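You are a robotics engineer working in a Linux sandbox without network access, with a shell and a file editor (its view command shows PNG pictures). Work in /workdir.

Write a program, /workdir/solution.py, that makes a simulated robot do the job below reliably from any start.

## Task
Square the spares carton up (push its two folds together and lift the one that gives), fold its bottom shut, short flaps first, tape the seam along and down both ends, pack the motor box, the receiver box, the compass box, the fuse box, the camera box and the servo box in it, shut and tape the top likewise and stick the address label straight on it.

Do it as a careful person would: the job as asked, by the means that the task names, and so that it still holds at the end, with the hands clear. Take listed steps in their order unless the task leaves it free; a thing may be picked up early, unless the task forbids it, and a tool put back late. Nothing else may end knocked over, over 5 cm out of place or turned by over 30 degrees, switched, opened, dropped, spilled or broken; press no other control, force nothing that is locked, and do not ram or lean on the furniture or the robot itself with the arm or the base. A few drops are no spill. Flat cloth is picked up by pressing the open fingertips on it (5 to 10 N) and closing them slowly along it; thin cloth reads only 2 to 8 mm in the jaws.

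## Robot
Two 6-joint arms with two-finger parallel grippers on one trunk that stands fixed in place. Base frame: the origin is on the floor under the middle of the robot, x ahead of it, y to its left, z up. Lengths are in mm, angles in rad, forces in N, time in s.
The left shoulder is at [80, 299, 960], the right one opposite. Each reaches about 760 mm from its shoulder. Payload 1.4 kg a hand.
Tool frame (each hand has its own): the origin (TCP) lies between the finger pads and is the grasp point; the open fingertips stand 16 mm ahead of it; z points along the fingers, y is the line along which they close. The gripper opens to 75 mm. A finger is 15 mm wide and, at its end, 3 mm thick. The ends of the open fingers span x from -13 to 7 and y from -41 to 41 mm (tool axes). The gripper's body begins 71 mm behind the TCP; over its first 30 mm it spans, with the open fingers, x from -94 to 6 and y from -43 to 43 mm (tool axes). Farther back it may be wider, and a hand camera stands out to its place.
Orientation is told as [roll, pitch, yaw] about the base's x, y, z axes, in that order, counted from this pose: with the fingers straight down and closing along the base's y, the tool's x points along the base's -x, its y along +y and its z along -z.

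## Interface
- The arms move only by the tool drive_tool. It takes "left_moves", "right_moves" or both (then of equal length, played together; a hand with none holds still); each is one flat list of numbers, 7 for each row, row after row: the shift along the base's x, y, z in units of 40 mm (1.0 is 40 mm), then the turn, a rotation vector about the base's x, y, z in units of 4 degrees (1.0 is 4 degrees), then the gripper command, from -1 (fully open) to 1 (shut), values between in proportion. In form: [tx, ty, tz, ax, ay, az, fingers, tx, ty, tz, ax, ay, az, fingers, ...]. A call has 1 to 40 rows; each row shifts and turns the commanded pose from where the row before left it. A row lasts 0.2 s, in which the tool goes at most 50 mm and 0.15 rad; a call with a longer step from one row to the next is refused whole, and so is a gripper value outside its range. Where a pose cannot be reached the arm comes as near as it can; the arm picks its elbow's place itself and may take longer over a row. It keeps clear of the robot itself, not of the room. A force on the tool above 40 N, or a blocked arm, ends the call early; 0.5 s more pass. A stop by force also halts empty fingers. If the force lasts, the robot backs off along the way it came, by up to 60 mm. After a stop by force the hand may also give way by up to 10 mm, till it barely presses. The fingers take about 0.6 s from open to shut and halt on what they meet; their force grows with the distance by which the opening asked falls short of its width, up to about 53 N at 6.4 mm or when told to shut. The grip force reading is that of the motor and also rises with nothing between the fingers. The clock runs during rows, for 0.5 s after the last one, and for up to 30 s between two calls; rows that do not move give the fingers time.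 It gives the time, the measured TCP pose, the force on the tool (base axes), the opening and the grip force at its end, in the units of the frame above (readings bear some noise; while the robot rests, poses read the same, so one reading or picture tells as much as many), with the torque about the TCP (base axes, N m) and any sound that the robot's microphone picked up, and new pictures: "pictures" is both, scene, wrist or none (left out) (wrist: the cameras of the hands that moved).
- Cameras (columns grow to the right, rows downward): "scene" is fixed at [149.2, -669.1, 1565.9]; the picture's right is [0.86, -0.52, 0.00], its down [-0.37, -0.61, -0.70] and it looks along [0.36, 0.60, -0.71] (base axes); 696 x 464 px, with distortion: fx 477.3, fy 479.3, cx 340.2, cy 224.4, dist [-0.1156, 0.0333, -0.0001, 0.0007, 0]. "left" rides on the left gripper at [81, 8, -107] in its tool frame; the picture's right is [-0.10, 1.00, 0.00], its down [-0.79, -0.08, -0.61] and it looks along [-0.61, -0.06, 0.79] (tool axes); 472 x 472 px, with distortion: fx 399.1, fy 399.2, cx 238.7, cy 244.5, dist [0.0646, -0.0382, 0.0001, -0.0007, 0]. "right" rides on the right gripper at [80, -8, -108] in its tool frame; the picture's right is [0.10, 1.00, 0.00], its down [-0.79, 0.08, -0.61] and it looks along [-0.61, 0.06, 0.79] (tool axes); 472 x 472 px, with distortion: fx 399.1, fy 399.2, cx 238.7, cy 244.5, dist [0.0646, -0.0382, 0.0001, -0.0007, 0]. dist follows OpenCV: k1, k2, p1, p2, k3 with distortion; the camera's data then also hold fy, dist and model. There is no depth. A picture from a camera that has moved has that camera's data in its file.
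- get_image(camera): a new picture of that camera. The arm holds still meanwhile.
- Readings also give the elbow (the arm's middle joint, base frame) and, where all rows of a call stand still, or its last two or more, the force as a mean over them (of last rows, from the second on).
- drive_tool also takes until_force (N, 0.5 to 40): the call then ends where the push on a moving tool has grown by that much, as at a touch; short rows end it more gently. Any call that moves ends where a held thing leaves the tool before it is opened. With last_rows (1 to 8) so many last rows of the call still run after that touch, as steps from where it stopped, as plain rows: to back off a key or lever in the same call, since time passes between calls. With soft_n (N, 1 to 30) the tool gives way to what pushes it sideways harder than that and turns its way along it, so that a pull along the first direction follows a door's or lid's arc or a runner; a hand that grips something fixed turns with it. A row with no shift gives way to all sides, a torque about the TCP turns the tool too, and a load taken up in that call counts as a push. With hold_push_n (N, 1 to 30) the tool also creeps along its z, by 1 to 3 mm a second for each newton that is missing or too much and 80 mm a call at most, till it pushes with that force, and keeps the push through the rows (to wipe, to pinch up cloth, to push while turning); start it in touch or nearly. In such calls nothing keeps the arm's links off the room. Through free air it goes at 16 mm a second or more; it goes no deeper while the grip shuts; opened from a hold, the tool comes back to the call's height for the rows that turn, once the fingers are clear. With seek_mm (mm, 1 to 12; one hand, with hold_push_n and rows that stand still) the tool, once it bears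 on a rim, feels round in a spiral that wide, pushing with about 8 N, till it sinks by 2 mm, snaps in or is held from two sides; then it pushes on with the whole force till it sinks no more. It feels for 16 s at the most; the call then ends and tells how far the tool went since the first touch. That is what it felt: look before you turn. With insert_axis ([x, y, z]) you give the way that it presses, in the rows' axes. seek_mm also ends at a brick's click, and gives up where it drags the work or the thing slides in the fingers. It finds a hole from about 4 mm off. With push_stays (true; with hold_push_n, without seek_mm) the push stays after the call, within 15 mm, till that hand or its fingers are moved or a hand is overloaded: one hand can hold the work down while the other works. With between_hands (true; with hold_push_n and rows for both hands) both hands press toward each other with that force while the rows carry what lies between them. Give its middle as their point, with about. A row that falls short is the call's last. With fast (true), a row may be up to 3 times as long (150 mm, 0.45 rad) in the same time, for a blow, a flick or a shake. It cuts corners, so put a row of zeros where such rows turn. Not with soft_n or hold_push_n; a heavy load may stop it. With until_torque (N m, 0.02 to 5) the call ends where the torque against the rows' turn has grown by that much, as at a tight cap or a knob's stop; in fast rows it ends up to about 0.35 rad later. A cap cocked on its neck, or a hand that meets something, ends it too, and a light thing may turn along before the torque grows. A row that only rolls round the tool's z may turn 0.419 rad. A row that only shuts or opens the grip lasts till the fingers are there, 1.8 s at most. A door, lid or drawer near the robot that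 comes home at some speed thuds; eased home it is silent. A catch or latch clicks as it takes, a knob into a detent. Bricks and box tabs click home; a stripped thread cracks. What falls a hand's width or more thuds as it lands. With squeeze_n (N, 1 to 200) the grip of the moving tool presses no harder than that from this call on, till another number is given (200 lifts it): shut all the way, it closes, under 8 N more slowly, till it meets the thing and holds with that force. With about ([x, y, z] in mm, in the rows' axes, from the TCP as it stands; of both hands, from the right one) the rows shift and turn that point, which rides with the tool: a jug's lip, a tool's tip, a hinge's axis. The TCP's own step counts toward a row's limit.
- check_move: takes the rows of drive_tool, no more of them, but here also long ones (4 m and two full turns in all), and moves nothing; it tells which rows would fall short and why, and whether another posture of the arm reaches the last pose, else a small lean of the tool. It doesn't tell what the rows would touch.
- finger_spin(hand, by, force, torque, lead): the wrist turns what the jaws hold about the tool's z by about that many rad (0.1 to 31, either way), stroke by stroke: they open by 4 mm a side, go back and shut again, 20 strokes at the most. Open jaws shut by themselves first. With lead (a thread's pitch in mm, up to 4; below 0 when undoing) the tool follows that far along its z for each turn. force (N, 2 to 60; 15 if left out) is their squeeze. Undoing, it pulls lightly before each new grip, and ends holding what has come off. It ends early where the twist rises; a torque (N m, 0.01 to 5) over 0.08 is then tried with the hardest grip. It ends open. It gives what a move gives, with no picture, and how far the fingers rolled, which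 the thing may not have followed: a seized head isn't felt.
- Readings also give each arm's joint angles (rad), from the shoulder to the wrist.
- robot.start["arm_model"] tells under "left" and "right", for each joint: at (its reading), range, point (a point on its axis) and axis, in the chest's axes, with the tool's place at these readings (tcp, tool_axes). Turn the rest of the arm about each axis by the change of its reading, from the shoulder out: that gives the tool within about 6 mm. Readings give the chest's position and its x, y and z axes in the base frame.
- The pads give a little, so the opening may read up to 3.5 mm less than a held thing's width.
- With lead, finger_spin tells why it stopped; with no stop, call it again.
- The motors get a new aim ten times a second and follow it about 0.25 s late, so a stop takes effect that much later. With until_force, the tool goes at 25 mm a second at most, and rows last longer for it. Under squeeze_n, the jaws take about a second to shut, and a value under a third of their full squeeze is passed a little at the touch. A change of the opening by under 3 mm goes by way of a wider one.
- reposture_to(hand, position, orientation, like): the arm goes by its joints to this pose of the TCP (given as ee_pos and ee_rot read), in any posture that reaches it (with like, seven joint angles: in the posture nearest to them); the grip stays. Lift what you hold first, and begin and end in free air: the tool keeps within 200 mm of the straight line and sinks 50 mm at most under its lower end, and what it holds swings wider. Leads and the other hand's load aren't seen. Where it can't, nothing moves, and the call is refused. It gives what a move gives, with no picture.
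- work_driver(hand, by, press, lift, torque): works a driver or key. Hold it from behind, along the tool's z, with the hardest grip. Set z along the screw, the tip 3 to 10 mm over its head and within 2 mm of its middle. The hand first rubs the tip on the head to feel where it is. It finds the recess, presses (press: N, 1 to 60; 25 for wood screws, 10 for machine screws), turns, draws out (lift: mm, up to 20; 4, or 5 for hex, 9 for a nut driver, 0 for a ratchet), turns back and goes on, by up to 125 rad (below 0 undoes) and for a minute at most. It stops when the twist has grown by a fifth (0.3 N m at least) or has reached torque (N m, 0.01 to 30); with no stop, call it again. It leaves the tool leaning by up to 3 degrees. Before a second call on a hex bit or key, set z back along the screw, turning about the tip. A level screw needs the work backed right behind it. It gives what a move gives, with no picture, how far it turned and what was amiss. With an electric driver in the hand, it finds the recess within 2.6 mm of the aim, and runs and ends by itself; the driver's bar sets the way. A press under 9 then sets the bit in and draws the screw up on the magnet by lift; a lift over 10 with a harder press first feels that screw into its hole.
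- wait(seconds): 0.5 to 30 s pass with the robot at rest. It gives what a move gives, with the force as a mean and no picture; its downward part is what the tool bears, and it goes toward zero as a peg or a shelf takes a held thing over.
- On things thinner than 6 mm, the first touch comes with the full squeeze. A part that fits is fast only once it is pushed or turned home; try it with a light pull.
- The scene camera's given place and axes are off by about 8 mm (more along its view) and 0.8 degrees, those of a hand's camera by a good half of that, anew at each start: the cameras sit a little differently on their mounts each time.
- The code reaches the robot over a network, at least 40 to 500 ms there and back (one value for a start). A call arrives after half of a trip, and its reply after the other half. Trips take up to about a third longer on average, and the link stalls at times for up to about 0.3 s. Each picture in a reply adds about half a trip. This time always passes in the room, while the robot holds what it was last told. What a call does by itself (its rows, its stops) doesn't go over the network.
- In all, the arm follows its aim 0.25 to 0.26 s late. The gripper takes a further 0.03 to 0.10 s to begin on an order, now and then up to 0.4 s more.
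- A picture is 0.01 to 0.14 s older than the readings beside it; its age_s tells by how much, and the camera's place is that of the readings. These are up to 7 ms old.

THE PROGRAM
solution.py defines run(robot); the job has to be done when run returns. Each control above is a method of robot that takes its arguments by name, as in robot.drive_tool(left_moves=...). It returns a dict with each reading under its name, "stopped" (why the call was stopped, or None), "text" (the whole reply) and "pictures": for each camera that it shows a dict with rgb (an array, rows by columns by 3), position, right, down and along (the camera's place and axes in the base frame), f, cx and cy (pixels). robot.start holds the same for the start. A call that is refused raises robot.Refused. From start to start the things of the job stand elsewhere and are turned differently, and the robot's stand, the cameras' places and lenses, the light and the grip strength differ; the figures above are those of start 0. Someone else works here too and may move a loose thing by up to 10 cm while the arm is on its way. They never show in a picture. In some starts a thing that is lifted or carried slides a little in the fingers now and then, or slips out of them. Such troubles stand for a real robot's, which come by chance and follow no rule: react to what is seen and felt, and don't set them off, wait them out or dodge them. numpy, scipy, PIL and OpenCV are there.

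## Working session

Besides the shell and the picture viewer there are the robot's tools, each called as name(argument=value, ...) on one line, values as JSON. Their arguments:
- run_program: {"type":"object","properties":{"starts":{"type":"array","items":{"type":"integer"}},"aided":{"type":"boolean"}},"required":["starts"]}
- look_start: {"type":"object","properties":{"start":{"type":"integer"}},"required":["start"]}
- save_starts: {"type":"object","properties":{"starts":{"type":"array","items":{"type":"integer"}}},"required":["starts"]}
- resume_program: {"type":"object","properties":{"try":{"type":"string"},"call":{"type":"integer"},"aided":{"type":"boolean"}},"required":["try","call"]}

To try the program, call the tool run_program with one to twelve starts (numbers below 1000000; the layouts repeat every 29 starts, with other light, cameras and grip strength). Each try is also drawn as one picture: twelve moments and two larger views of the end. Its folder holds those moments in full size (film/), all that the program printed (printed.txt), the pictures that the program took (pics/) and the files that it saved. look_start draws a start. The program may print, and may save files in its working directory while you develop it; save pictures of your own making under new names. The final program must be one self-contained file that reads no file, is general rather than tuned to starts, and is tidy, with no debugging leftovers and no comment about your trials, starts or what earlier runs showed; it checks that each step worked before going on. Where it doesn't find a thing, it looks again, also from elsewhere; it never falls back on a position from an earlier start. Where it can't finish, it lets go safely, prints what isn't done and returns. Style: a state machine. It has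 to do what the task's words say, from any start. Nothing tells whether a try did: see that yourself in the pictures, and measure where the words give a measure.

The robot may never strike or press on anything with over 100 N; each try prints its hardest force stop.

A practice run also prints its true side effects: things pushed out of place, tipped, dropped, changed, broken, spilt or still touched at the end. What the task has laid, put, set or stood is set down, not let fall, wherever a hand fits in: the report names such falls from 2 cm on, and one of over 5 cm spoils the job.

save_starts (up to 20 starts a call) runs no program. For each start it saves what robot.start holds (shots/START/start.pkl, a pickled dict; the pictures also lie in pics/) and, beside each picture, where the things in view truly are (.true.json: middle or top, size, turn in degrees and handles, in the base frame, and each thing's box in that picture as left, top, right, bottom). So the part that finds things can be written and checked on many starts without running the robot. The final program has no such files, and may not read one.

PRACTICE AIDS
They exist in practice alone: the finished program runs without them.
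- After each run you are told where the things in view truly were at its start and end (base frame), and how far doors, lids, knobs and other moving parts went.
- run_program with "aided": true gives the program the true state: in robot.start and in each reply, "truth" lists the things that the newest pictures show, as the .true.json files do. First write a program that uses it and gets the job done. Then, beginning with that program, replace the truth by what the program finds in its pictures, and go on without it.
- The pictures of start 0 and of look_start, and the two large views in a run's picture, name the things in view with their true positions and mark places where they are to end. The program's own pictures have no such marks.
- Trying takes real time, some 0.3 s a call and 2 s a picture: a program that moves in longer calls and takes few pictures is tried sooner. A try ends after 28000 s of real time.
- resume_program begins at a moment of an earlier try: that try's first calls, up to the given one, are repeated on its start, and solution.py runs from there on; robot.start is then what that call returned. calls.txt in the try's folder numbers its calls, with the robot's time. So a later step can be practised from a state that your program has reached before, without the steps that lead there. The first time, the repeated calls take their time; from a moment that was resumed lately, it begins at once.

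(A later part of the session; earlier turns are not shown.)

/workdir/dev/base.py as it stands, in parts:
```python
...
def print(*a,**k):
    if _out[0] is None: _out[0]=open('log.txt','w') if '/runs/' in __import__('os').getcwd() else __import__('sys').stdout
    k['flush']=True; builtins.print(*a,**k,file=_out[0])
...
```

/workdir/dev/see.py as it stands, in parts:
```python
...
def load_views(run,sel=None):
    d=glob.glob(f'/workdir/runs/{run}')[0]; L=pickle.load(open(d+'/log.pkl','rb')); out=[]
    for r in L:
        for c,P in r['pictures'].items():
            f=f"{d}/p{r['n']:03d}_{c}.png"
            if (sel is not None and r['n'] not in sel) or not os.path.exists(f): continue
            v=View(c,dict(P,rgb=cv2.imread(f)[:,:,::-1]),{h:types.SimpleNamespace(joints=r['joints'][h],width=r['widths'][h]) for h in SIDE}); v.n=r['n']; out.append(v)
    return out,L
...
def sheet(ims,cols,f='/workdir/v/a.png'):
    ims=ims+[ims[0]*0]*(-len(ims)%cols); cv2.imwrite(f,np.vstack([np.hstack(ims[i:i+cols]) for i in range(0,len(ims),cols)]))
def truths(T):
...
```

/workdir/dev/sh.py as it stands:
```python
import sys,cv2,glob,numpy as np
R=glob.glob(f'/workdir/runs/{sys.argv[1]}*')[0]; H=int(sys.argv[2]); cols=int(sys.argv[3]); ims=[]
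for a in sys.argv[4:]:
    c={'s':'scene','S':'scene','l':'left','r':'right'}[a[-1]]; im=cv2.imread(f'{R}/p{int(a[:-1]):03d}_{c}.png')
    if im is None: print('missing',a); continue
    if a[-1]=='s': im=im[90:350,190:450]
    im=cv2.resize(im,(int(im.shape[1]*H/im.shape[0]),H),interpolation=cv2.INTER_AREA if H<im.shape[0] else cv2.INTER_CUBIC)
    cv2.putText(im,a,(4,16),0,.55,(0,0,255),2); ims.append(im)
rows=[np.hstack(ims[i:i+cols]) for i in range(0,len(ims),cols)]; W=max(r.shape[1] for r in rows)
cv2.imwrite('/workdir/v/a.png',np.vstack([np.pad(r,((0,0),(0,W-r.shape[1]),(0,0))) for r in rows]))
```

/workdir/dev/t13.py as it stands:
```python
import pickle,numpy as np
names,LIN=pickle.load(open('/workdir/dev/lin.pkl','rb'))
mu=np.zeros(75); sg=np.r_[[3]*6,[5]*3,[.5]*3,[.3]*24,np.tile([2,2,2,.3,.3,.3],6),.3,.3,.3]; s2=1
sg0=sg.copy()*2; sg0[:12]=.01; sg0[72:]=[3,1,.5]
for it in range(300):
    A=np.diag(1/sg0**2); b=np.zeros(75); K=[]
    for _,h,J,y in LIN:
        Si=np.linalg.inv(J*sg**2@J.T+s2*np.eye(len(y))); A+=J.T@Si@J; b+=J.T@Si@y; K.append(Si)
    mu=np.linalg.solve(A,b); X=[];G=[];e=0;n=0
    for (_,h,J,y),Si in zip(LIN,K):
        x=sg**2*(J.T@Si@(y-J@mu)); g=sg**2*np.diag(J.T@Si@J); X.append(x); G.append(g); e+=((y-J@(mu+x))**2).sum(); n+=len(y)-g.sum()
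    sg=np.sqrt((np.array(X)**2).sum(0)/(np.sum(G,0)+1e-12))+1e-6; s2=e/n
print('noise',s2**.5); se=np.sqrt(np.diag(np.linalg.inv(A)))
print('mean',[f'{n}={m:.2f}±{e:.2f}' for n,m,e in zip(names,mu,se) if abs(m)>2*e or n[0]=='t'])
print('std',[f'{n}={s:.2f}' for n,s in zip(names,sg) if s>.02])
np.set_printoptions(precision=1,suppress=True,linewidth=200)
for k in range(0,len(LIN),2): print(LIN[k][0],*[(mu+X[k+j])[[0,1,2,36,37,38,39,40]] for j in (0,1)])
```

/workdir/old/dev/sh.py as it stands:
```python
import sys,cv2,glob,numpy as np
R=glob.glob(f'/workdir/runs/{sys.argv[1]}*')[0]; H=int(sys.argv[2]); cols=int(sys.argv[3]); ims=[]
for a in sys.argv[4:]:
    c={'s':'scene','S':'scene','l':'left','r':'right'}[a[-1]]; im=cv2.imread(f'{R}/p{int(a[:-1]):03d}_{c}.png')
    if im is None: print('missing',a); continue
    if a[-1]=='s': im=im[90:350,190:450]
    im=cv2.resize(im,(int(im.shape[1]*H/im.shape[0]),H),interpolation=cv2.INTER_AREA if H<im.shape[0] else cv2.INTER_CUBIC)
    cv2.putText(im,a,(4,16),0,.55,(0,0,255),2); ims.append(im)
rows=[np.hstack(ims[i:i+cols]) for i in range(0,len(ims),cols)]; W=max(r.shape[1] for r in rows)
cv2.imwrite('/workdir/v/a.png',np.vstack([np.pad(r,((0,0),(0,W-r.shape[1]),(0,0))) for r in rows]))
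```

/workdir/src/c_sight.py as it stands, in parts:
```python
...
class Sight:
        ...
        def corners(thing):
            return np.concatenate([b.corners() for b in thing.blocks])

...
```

View /workdir/start0/pics/000_scene.png

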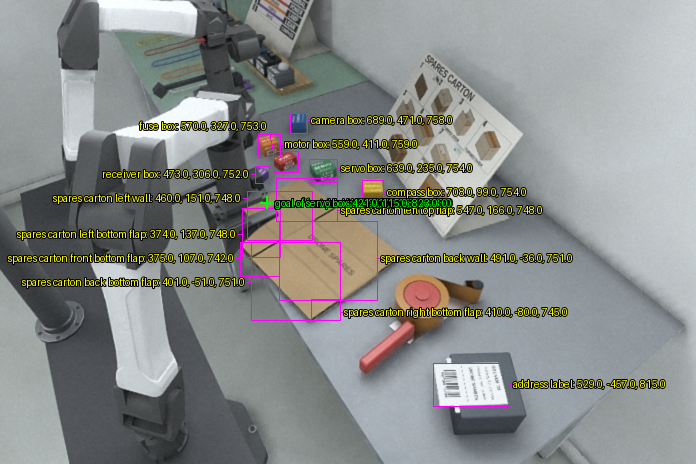

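```bash
cd /workdir; sed -i 's/\[\[0,1,2,36,37,38,39,40\]\]/[[0,41,1,2,36,37,38,39,40]]/' dev/t13.py; python3 dev/t13.py; ls shots | tr '\n' ' '; python3 -c "
import json
for t in json.load(open('/workdir/shots/0/pics/000_scene.true.json'))['things']: print({k:v for k,v in t.items() if k!='box'})
" | cut -c1-220 | grep -v flap
```

```text
noise 0.8162673597861556
mean ['flex6=-1.52±0.54', 'dir1=-0.07±0.01', 'dir2=-0.05±0.01', 'dir3=-0.02±0.01', 'dir4=-0.02±0.01', 'dir5=-0.02±0.01', 'gs5=0.10±0.01', 'gs6=-0.07±0.03', 'gain1=-0.17±0.02', 'gain2=-1.01±0.43', 'gain6=-0.13±0.02', 'g1rx=0.06±0.03', 'g1ry=-0.78±0.06', 'g6y=0.65±0.25', 'g6ry=0.18±0.05', 'tx=0.49±0.42', 'ty=1.64±0.21', 'tz=0.79±0.47']
std ['off1=0.46', 'off2=0.27', 'off3=0.20', 'off4=1.77', 'off5=1.59', 'off6=2.10', 'mx=2.61', 'my=2.61', 'mz=5.35', 'mrx=0.28', 'mry=0.34', 'mrz=0.27', 'dir1=0.04', 'gain1=0.05', 'g1x=7.35', 'g1y=2.16', 'g1z=0.54', 'g1rx=0.16', 'g1ry=0.29', 'g1rz=0.05', 'g2y=0.18', 'g2z=0.54', 'g2rx=0.29', 'g2ry=0.03', 'g3y=0.18', 'g3z=0.56', 'g3ry=0.02', 'g4x=0.48', 'g4y=0.18', 'g4ry=0.18', 'g5x=0.44', 'g5y=0.18', 'g5z=0.82', 'g5rx=0.10', 'g5ry=0.14', 'g5rz=0.16', 'g6x=0.25', 'g6y=1.16', 'g6z=0.82', 'g6rx=0.21', 'g6ry=0.09', 'g6rz=0.16', 'tx=0.27']
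030_start1 [ 0.5 -0.   0.1 -0.   7.5 -0.8 -1.8  0.  -0.7] [  0.5  -0.   -0.2  -0.1 -19.8   0.2  -1.4   0.3  -0.6]
030_start4 [ 0.7 -0.   0.1  0.   4.1  3.  -1.7  0.3 -1.1] [ 0.2 -0.  -0.2 -0.  -5.6 -3.1 -1.6  0.1 -0.5]
030_start7 [ 0.1 -0.   0.1 -0.  -3.2 -1.  -1.5  0.1 -1.2] [-0.3 -0.   0.3  0.2  7.2 -0.3 -2.1 -0.1 -1.1]
030_start8 [-0.2 -0.   0.  -0.1 -2.9 -3.7 -1.5  0.  -0.8] [-0.1 -0.   0.3  0.1 -1.8  0.7 -1.8 -0.1 -1.2]
031_start13 [  0.   -0.   -0.2  -0.1 -12.7  -0.4  -1.3   0.1  -0.8] [-0.1 -0.  -0.2 -0.  -9.9  0.5 -1.5 -0.  -0.8]
031_start14 [ 0.1 -0.   0.2 -0.  -2.5  3.9 -1.8  0.4 -1.1] [  0.6  -0.   -0.   -0.3 -11.6   1.6  -1.6   0.1  -0.7]
031_start17 [-0.  -0.   0.1  0.2 12.6 -1.  -1.9  0.2 -0.8] [-0.3 -0.  -0.  -0.2  3.2  4.3 -1.8 -0.1 -0.6]
031_start19 [ 0.  -0.   0.   0.3 10.9 -1.6 -1.6 -0.1 -0.6] [  0.5  -0.   -0.3  -0.2 -12.5   2.8  -1.2   0.1  -0.3]
031_start2 [-0.1 -0.   0.2  0.1  3.6  0.3 -1.5  0.1 -0.7] [ 0.4 -0.  -0.3 -0.1 -4.4  3.1 -1.6  0.1 -0.5]
031_start20 [ 0.7 -0.  -0.3  0.  -8.1 -0.8 -1.6  0.2 -0.7] [-0.7 -0.  -0.  -0.1 -2.5 -0.6 -1.5 -0.1 -0.7]
031_start22 [ 0.3 -0.   0.2  0.2  6.3  4.  -1.9  0.1 -1.2] [ 0.1 -0.  -0.1  0.2  5.2 -0.9 -2.   0.1 -0.6]
031_start25 [-0.1 -0.  -0.2 -0.1 -3.4 -0.6 -1.4  0.2 -0.5] [ 0.6 -0.  -0.  -0.2 -4.3  3.  -1.5  0.1 -0.6]
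031_start3 [ 0.2 -0.   0.5  0.1 -0.9  1.7 -1.6  0.2 -1.4] [-1.  -0.   0.2  0.2 -0.1 -3.1 -1.7 -0.2 -1.2]
031_start5 [-0.7 -0.  -0.1 -0.1  4.6 -1.6 -1.6 -0.  -0.4] [-0.6 -0.  -0.1 -0.1 -0.  -1.8 -1.6 -0.2 -0.6]
031_start7 [-0.1 -0.   0.   0.  -2.3 -0.2 -1.7  0.2 -1.1] [-0.4 -0.   0.5  0.1 10.   1.2 -1.8 -0.1 -1. ]
031_start9 [ 0.  -0.  -0.5  0.  -3.   0.4 -1.5  0.1 -0.3] [-0.9 -0.   0.   0.2  0.5 -1.1 -1.7 -0.1 -0.9]
0 1 10 11 12 13 14 15 16 17 18 19 2 20 21 22 23 24 25 26 27 28 29 3 30 33 4 5 6 7 8 9 {'name': 'spares carton', 'centre': [465.0, 122.0, 742.0], 'size': [220.0, 101.0, 4.0], 'yaw': -81.0, 'tilt': 0, 'foot_top_z': [740.0, 743.0]}
{'name': 'motor box', 'centre': [559.0, 411.0, 759.0], 'size': [46.0, 46.0, 38.0], 'yaw': -7.0, 'tilt': 0, 'foot_top_z': [740.0, 778.0]}
{'name': 'spares carton inside', 'top': [421.0, 115.0, 823.0], 'size': [208.0, 148.0], 'yaw': -81.0}
{'name': 'receiver box', 'centre': [473.0, 306.0, 752.0], 'size': [58.0, 38.0, 24.0], 'yaw': -152.0, 'tilt': 0, 'foot_top_z': [740.0, 764.0]}
{'name': 'compass box', 'centre': [708.0, 99.0, 754.0], 'size': [50.0, 50.0, 28.0], 'yaw': 151.0, 'tilt': 0, 'foot_top_z': [740.0, 768.0]}
{'name': 'fuse box', 'centre': [570.0, 327.0, 753.0], 'size': [56.0, 36.0, 26.0], 'yaw': 9.0, 'tilt': 0, 'foot_top_z': [740.0, 766.0]}
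{'name': 'camera box', 'centre': [689.0, 471.0, 758.0], 'size': [56.0, 44.0, 36.0], 'yaw': 60.0, 'tilt': 0, 'foot_top_z': [740.0, 776.0]}
{'name': 'servo box', 'centre': [639.0, 235.0, 754.0], 'size': [60.0, 48.0, 28.0], 'yaw': -5.0, 'tilt': 0, 'foot_top_z': [740.0, 768.0]}
{'name': 'address label', 'centre': [529.0, -457.0, 815.0], 'size': [76.0, 114.0, 0.0], 'yaw': -121.0, 'tilt': 0, 'foot_top_z': [814.0, 816.0]}
{'name': 'spares carton left wall', 'centre': [460.0, 151.0, 748.0], 'moves': 'turns', 'axis': [-0.99, -0.16, 0.0], 'pivot': [474.0, 73.0, 749.0], 'now': 2.0, 'shut_open': [90.0, 0.0]}
{'name': 'spares carton back wall', 'centre': [491.0, -36.0, 751.0], 'moves': 'turns', 'axis': [-0.99, -0.16, 0.0], 'pivot': [509.0, -145.0, 749.0], 'now': 178.0, 'shut_open': [90.0, 0.0]}
```

```bash
cd /workdir; sed 's/sg0\[:12\]=.01;/sg0[:12]=.01; sg0[1:4]=2;/' dev/t13.py > /tmp/t13b.py; python3 /tmp/t13b.py | head -3
cat > dev/lay.py <<'E'
import sys; sys.path.insert(0,'/workdir/dev')
from see import *
import json
ims=[]
for s in range(29):
    T=[t for f in sorted(glob.glob(f'/workdir/shots/{s}/pics/*.true.json')) for t in json.load(open(f))['things']]
    for d in glob.glob(f'/workdir/runs/03[01]_start{s}'): T+=[t for r in pickle.load(open(d+'/log.pkl','rb')) for t in r.get('truth') or []]
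    TT=truths(T); im=np.full((210,330,3),255,np.uint8); P=lambda p:np.int32(np.c_[165-p[:,1]/4,225-p[:,0]/4])
    names={t['name'] for t in T}
    if s==0: print(names)
    miss=[k for k in [*BOXES,'gun','feeder','carton'] if k not in TT]
    if miss: print(s,miss)
    for k,t in TT.items():
        if k=='carton': t=replace(t,flaps=np.zeros(8)); cv2.arrowedLine(im,P(t.place[None])[0],P(t.at(150,0,0)[None])[0],(0,0,0))
        for b in t.blocks: cv2.polylines(im,[cv2.convexHull(P(b.corners()))],1,{'red':(0,0,255),'orange':(0,140,255),'yellow':(0,200,220),'green':(0,160,0),'blue':(255,0,0),'purple':(200,0,160),'card':(120,160,200)}.get(b.tint,(90,90,90)))
    cv2.circle(im,P(vec(435,0)[None])[0],35,(200,200,200))
    for y in (300,-300): cv2.circle(im,P(vec(60,y)[None])[0],122,(220,220,220)); cv2.circle(im,P(vec(60,y)[None])[0],4,(0,0,0))
    cv2.putText(im,str(s),(4,16),0,.55,(0,0,255),2); cv2.rectangle(im,(0,0),(330,210),(0,0,0)); ims.append(im)
sheet(ims,5)
E
python3 dev/lay.py
```

```text
noise 0.8163049033588374
mean ['flex6=-1.53±0.54', 'dir1=-0.07±0.01', 'dir2=-0.05±0.01', 'dir3=-0.02±0.01', 'dir4=-0.02±0.01', 'dir5=-0.02±0.01', 'gs5=0.10±0.01', 'gs6=-0.07±0.03', 'gain1=-0.17±0.02', 'gain2=-1.00±0.43', 'gain6=-0.13±0.02', 'g1rx=0.06±0.03', 'g1ry=-0.78±0.06', 'g6y=0.65±0.25', 'g6ry=0.18±0.05', 'tx=0.49±0.42', 'ty=1.64±0.21', 'tz=0.79±0.47']
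std ['off1=0.46', 'off2=0.27', 'off3=0.20', 'off4=1.77', 'off5=1.59', 'off6=2.10', 'mx=2.61', 'my=2.61', 'mz=5.35', 'mrx=0.28', 'mry=0.34', 'mrz=0.27', 'dir1=0.04', 'gain1=0.05', 'g1x=7.35', 'g1y=2.16', 'g1z=0.54', 'g1rx=0.16', 'g1ry=0.29', 'g1rz=0.05', 'g2y=0.17', 'g2z=0.54', 'g2rx=0.29', 'g2ry=0.03', 'g3y=0.17', 'g3z=0.56', 'g3ry=0.02', 'g4x=0.48', 'g4y=0.17', 'g4ry=0.18', 'g5x=0.44', 'g5y=0.17', 'g5z=0.82', 'g5rx=0.10', 'g5ry=0.14', 'g5rz=0.16', 'g6x=0.25', 'g6y=1.16', 'g6z=0.82', 'g6rx=0.21', 'g6ry=0.09', 'g6rz=0.16', 'tx=0.27']
{'fuse box', 'servo box', 'spares carton back wall', 'camera box', 'spares carton right bottom flap', 'receiver box', 'spares carton', 'spares carton left bottom flap', 'spares carton inside', 'compass box', 'spares carton left wall', 'spares carton left top flap', 'address label', 'spares carton back bottom flap', 'motor box', 'spares carton front bottom flap'}
0 ['gun']
6 ['gun']
10 ['gun']
12 ['gun']
15 ['gun']
16 ['gun']
18 ['gun']
21 ['gun']
24 ['feeder']
26 ['gun']
27 ['gun']
28 ['gun']
```

View /workdir/v/a.png

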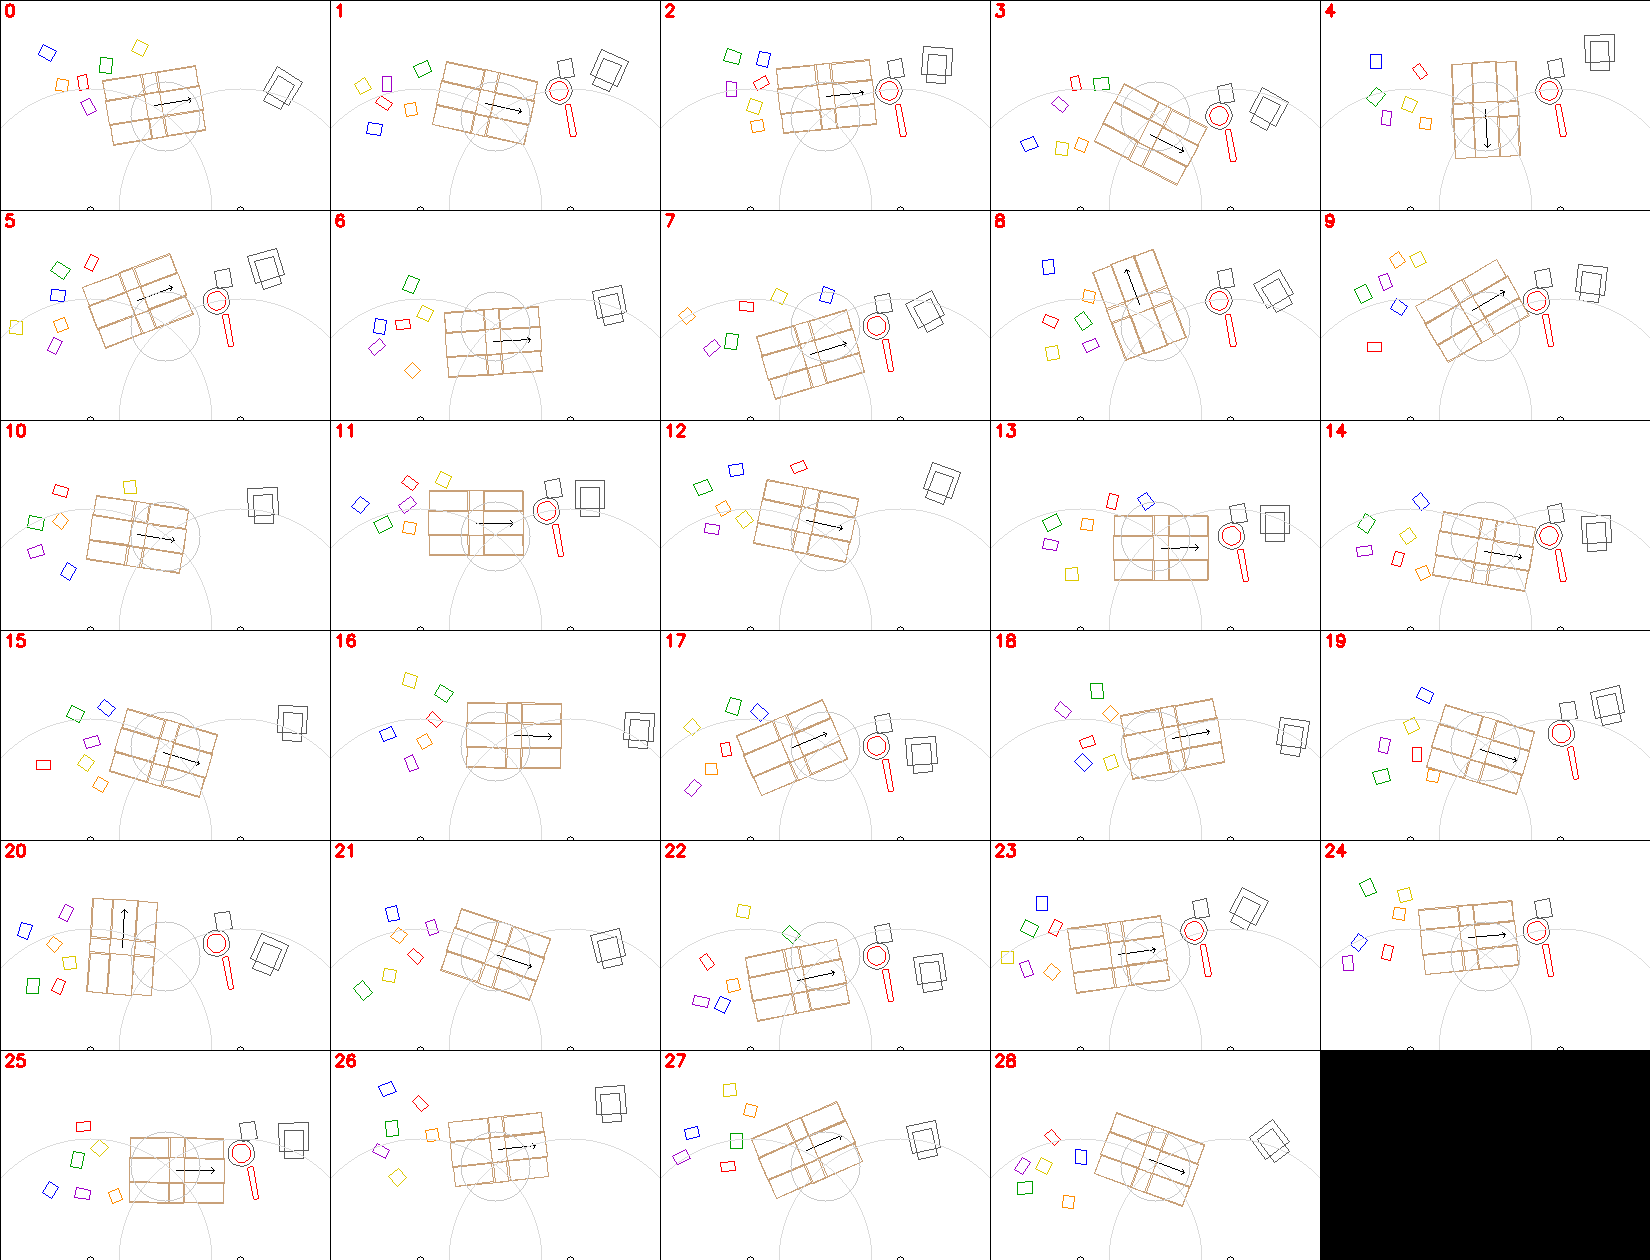

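```bash
cd /workdir; for s in 9 22 3; do dev/lg 031_start$s 70 | grep -v pic | cut -d' ' -f3-12 | tr '\n' ';' | sed 's/[LR]\[[-0-9 ]*\] //g'; echo; done; dev/lg 018 200 | head -16; dev/lg 022 200 | head -16; python3 dev/sh.py 031_start9 420 3 9l 23r 30S 2>&1; ls runs/031_start9 | tr '\n' ' '
```

```text
e[1 -1 -1] r1 F[-0 0 -1];e[1 1 1] r1 F[0 -0 0];e[1 1 1] r1 F[-1 0 0];e[-3 1 -0] r1 F[0 -0 0];e[-1 1 2] r0 F[-4 2 -1];e[0 -3 -1] r1 F[2 -1 1];e[-2 1 0] r0 F[-1 -0 -2];e[-0 0 -2] r1 F[1 2 -0];e[-0 -1 -0] r1 F[-0 1 0];e[1 -2 0] r1 F[0 1 -0];e[-1 -1 -1] r0 F[1 0 1];e[-1 -2 2] r0 F[-3 -2 -2];e[-0 1 -0] r0 F[2 1 1];e[-1 -0 -1] r0 F[-0 -2 0];e[-1 -1 -3] r0 F[0 0 0];
e[1 -2 -1] r1 F[0 -1 1];e[-1 0 -1] r1 F[-0 -0 0];e[2 1 1] r1 F[-0 1 0];e[-3 2 -1] r1 F[-2 -0 -1];e[-2 1 1] r0 F[1 -0 1];e[-2 2 -2] r1 F[1 -0 1];e[-2 -1 1] r0 F[-1 2 -0];e[-3 -2 -4] r1 F[0 -1 -1];e[-2 0 -1] r1 F[0 2 0];e[0 -2 2] r1 F[0 -2 0];e[-1 -2 1] r1 F[-3 1 -1];e[-1 1 2] r0 F[2 0 1];e[3 2 1] r1 F[0 0 0];e[0 -0 0] r0 F[-1 -1 0];e[-1 3 -3] r1 F[-1 1 -1];
e[-1 -4 -2] r0 F[1 -1 0];e[1 1 -0] r1 F[0 1 1];e[0 1 0] r1 F[0 1 1];e[-2 1 3] r0 F[-3 0 -2];e[-3 2 -0] r0 F[-1 0 0];e[5 -1 2] r0 F[2 -1 0];e[-2 -0 -0] r1 F[-2 2 -0];e[-1 -1 -0] r1 F[1 0 0];e[-1 -0 1] r1 F[1 -2 1];e[-0 -1 1] r1 F[0 -0 1];e[-2 1 -2] r0 F[-2 -0 -1];e[-2 -2 3] r1 F[0 -0 2];e[1 0 -0] r1 F[0 0 0];e[-2 0 -2] r1 F[1 -1 -1];e[1 1 -2] r0 F[1 -0 0];
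resumed 50 89.4 89.4
#51 t=90 R[497 -65 893] e[0 2 -2] r0 F[2 0 0] w0 | th=86 
#52 t=93 L[422 226 822] e[3 -0 -1] r1 F[1 0 0] w0 | th=85 
 .. #53 right gap -0 row 10/11 body 41
#53 t=96 R[498 -69 825] e[0 0 2] r1 F[2 0 -1] w0 | th=85 
#54 t=98 L[428 185 825] e[-1 -3 2] r1 F[-1 4 -0] w0 R[483 -28 824] e[-4 3 1] r1 F[1 -4 -0] w0 | th=83 
#55 t=100 L[421 162 906] e[-2 -2 -5] r0 F[-1 4 0] w0 R[458 -55 896] e[-5 4 -5] r1 F[2 -4 -0] w0 | th=78 
 carton [462 61 883] u [ 0.17 -0.98 -0.03] v [ 0.82 0.16 -0.55] th 78
#56 t=102 L[423 137 937] e[-2 -2 -2] r0 F[-2 4 -1] w0 R[437 -82 925] e[-7 4 -4] r1 F[-1 -2 -2] w0 | th=78 
 carton [431 31 901] u [ 0.1 -0.99 -0.03] v [ 0.14 0.05 -0.99] th 78
#57 t=103 L[429 111 915] e[-1 -2 1] r0 F[-3 2 -0] w0 R[427 -110 915] e[-3 3 1] r1 F[-2 -3 -0] w0 | th=78 
 carton [421 3 887] u [ 0.03 -1. 0.01] v [-0.19 -0.02 -0.98] th 78
#58 t=106 L[429 150 900] e[-1 -3 1] r0 F[1 0 -0] w0 R[430 -153 900] e[-0 0 1] r0 F[-0 -0 0] w0 | th=75 
#59 pic scene | th=75
 carton [428 3 871] u [ 0.03 -1. -0. ] v [ 0. 0. -1.] th 75
#60 t=113 L[432 143 977] e[1 1 -4] r1 F[-0 1 -1] w0 | th=75 
resumed 58 105.7 105.8
#59 t=113 L[422 146 983] e[-1 1 1] r0 F[-2 -0 -1] w0 | th=75 
#60 t=120 R[435 -140 982] e[2 -1 -0] r1 F[1 -0 0] w0 | th=75 
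#61 t=125 L[382 86 859] e[-2 4 -0] r0 F[-0 -2 0] w0 R[452 -80 862] e[3 -4 3] r1 F[-0 3 -0] w0 | lb=160 rb=159 th=86 
 carton [420 4 872] u [ 0.22 -0.98 0. ] v [ 0. -0. -1.] th 86
#62 t=128 L[375 109 982] e[2 -1 -0] r0 F[0 -0 0] w0 R[459 -104 981] e[-0 0 -1] r0 F[2 0 1] w0 | lb=84 rb=93 th=88 
#63 pic scene | lb=84 rb=93 th=88
 carton [420 5 871] u [ 0.19 -0.98 0. ] v [ 0. -0. -1.] th 88
#64 t=129 L[363 148 992] e[-0 -2 -5] r1 F[-1 -1 -1] w0 R[449 -143 994] e[-1 1 -3] r0 F[3 -0 1] w0 | lb=84 rb=93 th=88 
#65 t=131 L[520 25 986] e[2 1 3] r0 F[-4 1 -2] w0 | lb=84 rb=93 th=88 
#66 t=134 R[322 -14 987] e[-1 1 3] r1 F[-0 -1 -1] w0 | lb=84 rb=93 th=88 
#67 t=136 L[489 21 978] e[0 3 -5] r1 F[3 2 1] w0 R[352 -14 981] e[-1 -5 -2] r1 F[-6 -2 2] w0 | bb=13 fb=14 lb=84 rb=84 th=89 
 carton [421 4 871] u [ 0.24 -0.97 0. ] v [-0. -0. -1.] th 89
#68 t=137 L[471 19 971] e[-2 4 -6] r2 F[6 2 2] w0 R[367 -12 974] e[-0 -6 -4] r1 F[-7 -1 3] w0 | bb=30 fb=30 lb=85 rb=85 th=90 
 carton [420 4 871] u [ 0.24 -0.97 0. ] v [ 0. -0. -1.] th 90
#69 t=139 L[427 18 937] e[-29 6 -28] r9 F[4 -1 4] w0 R[383 -8 952] e[-2 -6 -13] r2 F[-4 0 5] w0 | bb=80 fb=62 ft=3 lb=89 rb=89 th=91 
calls.txt film film.png log.pkl log.txt p000_left.png p000_right.png p000_scene.png p003_left.png p005_left.png p007_left.png p009_left.png p011_left.png p013_left.png p015_left.png p017_right.png p019_right.png p021_right.png p023_right.png p025_right.png p027_right.png p029_right.png p030_scene.png pics printed.txt solution.py 
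```

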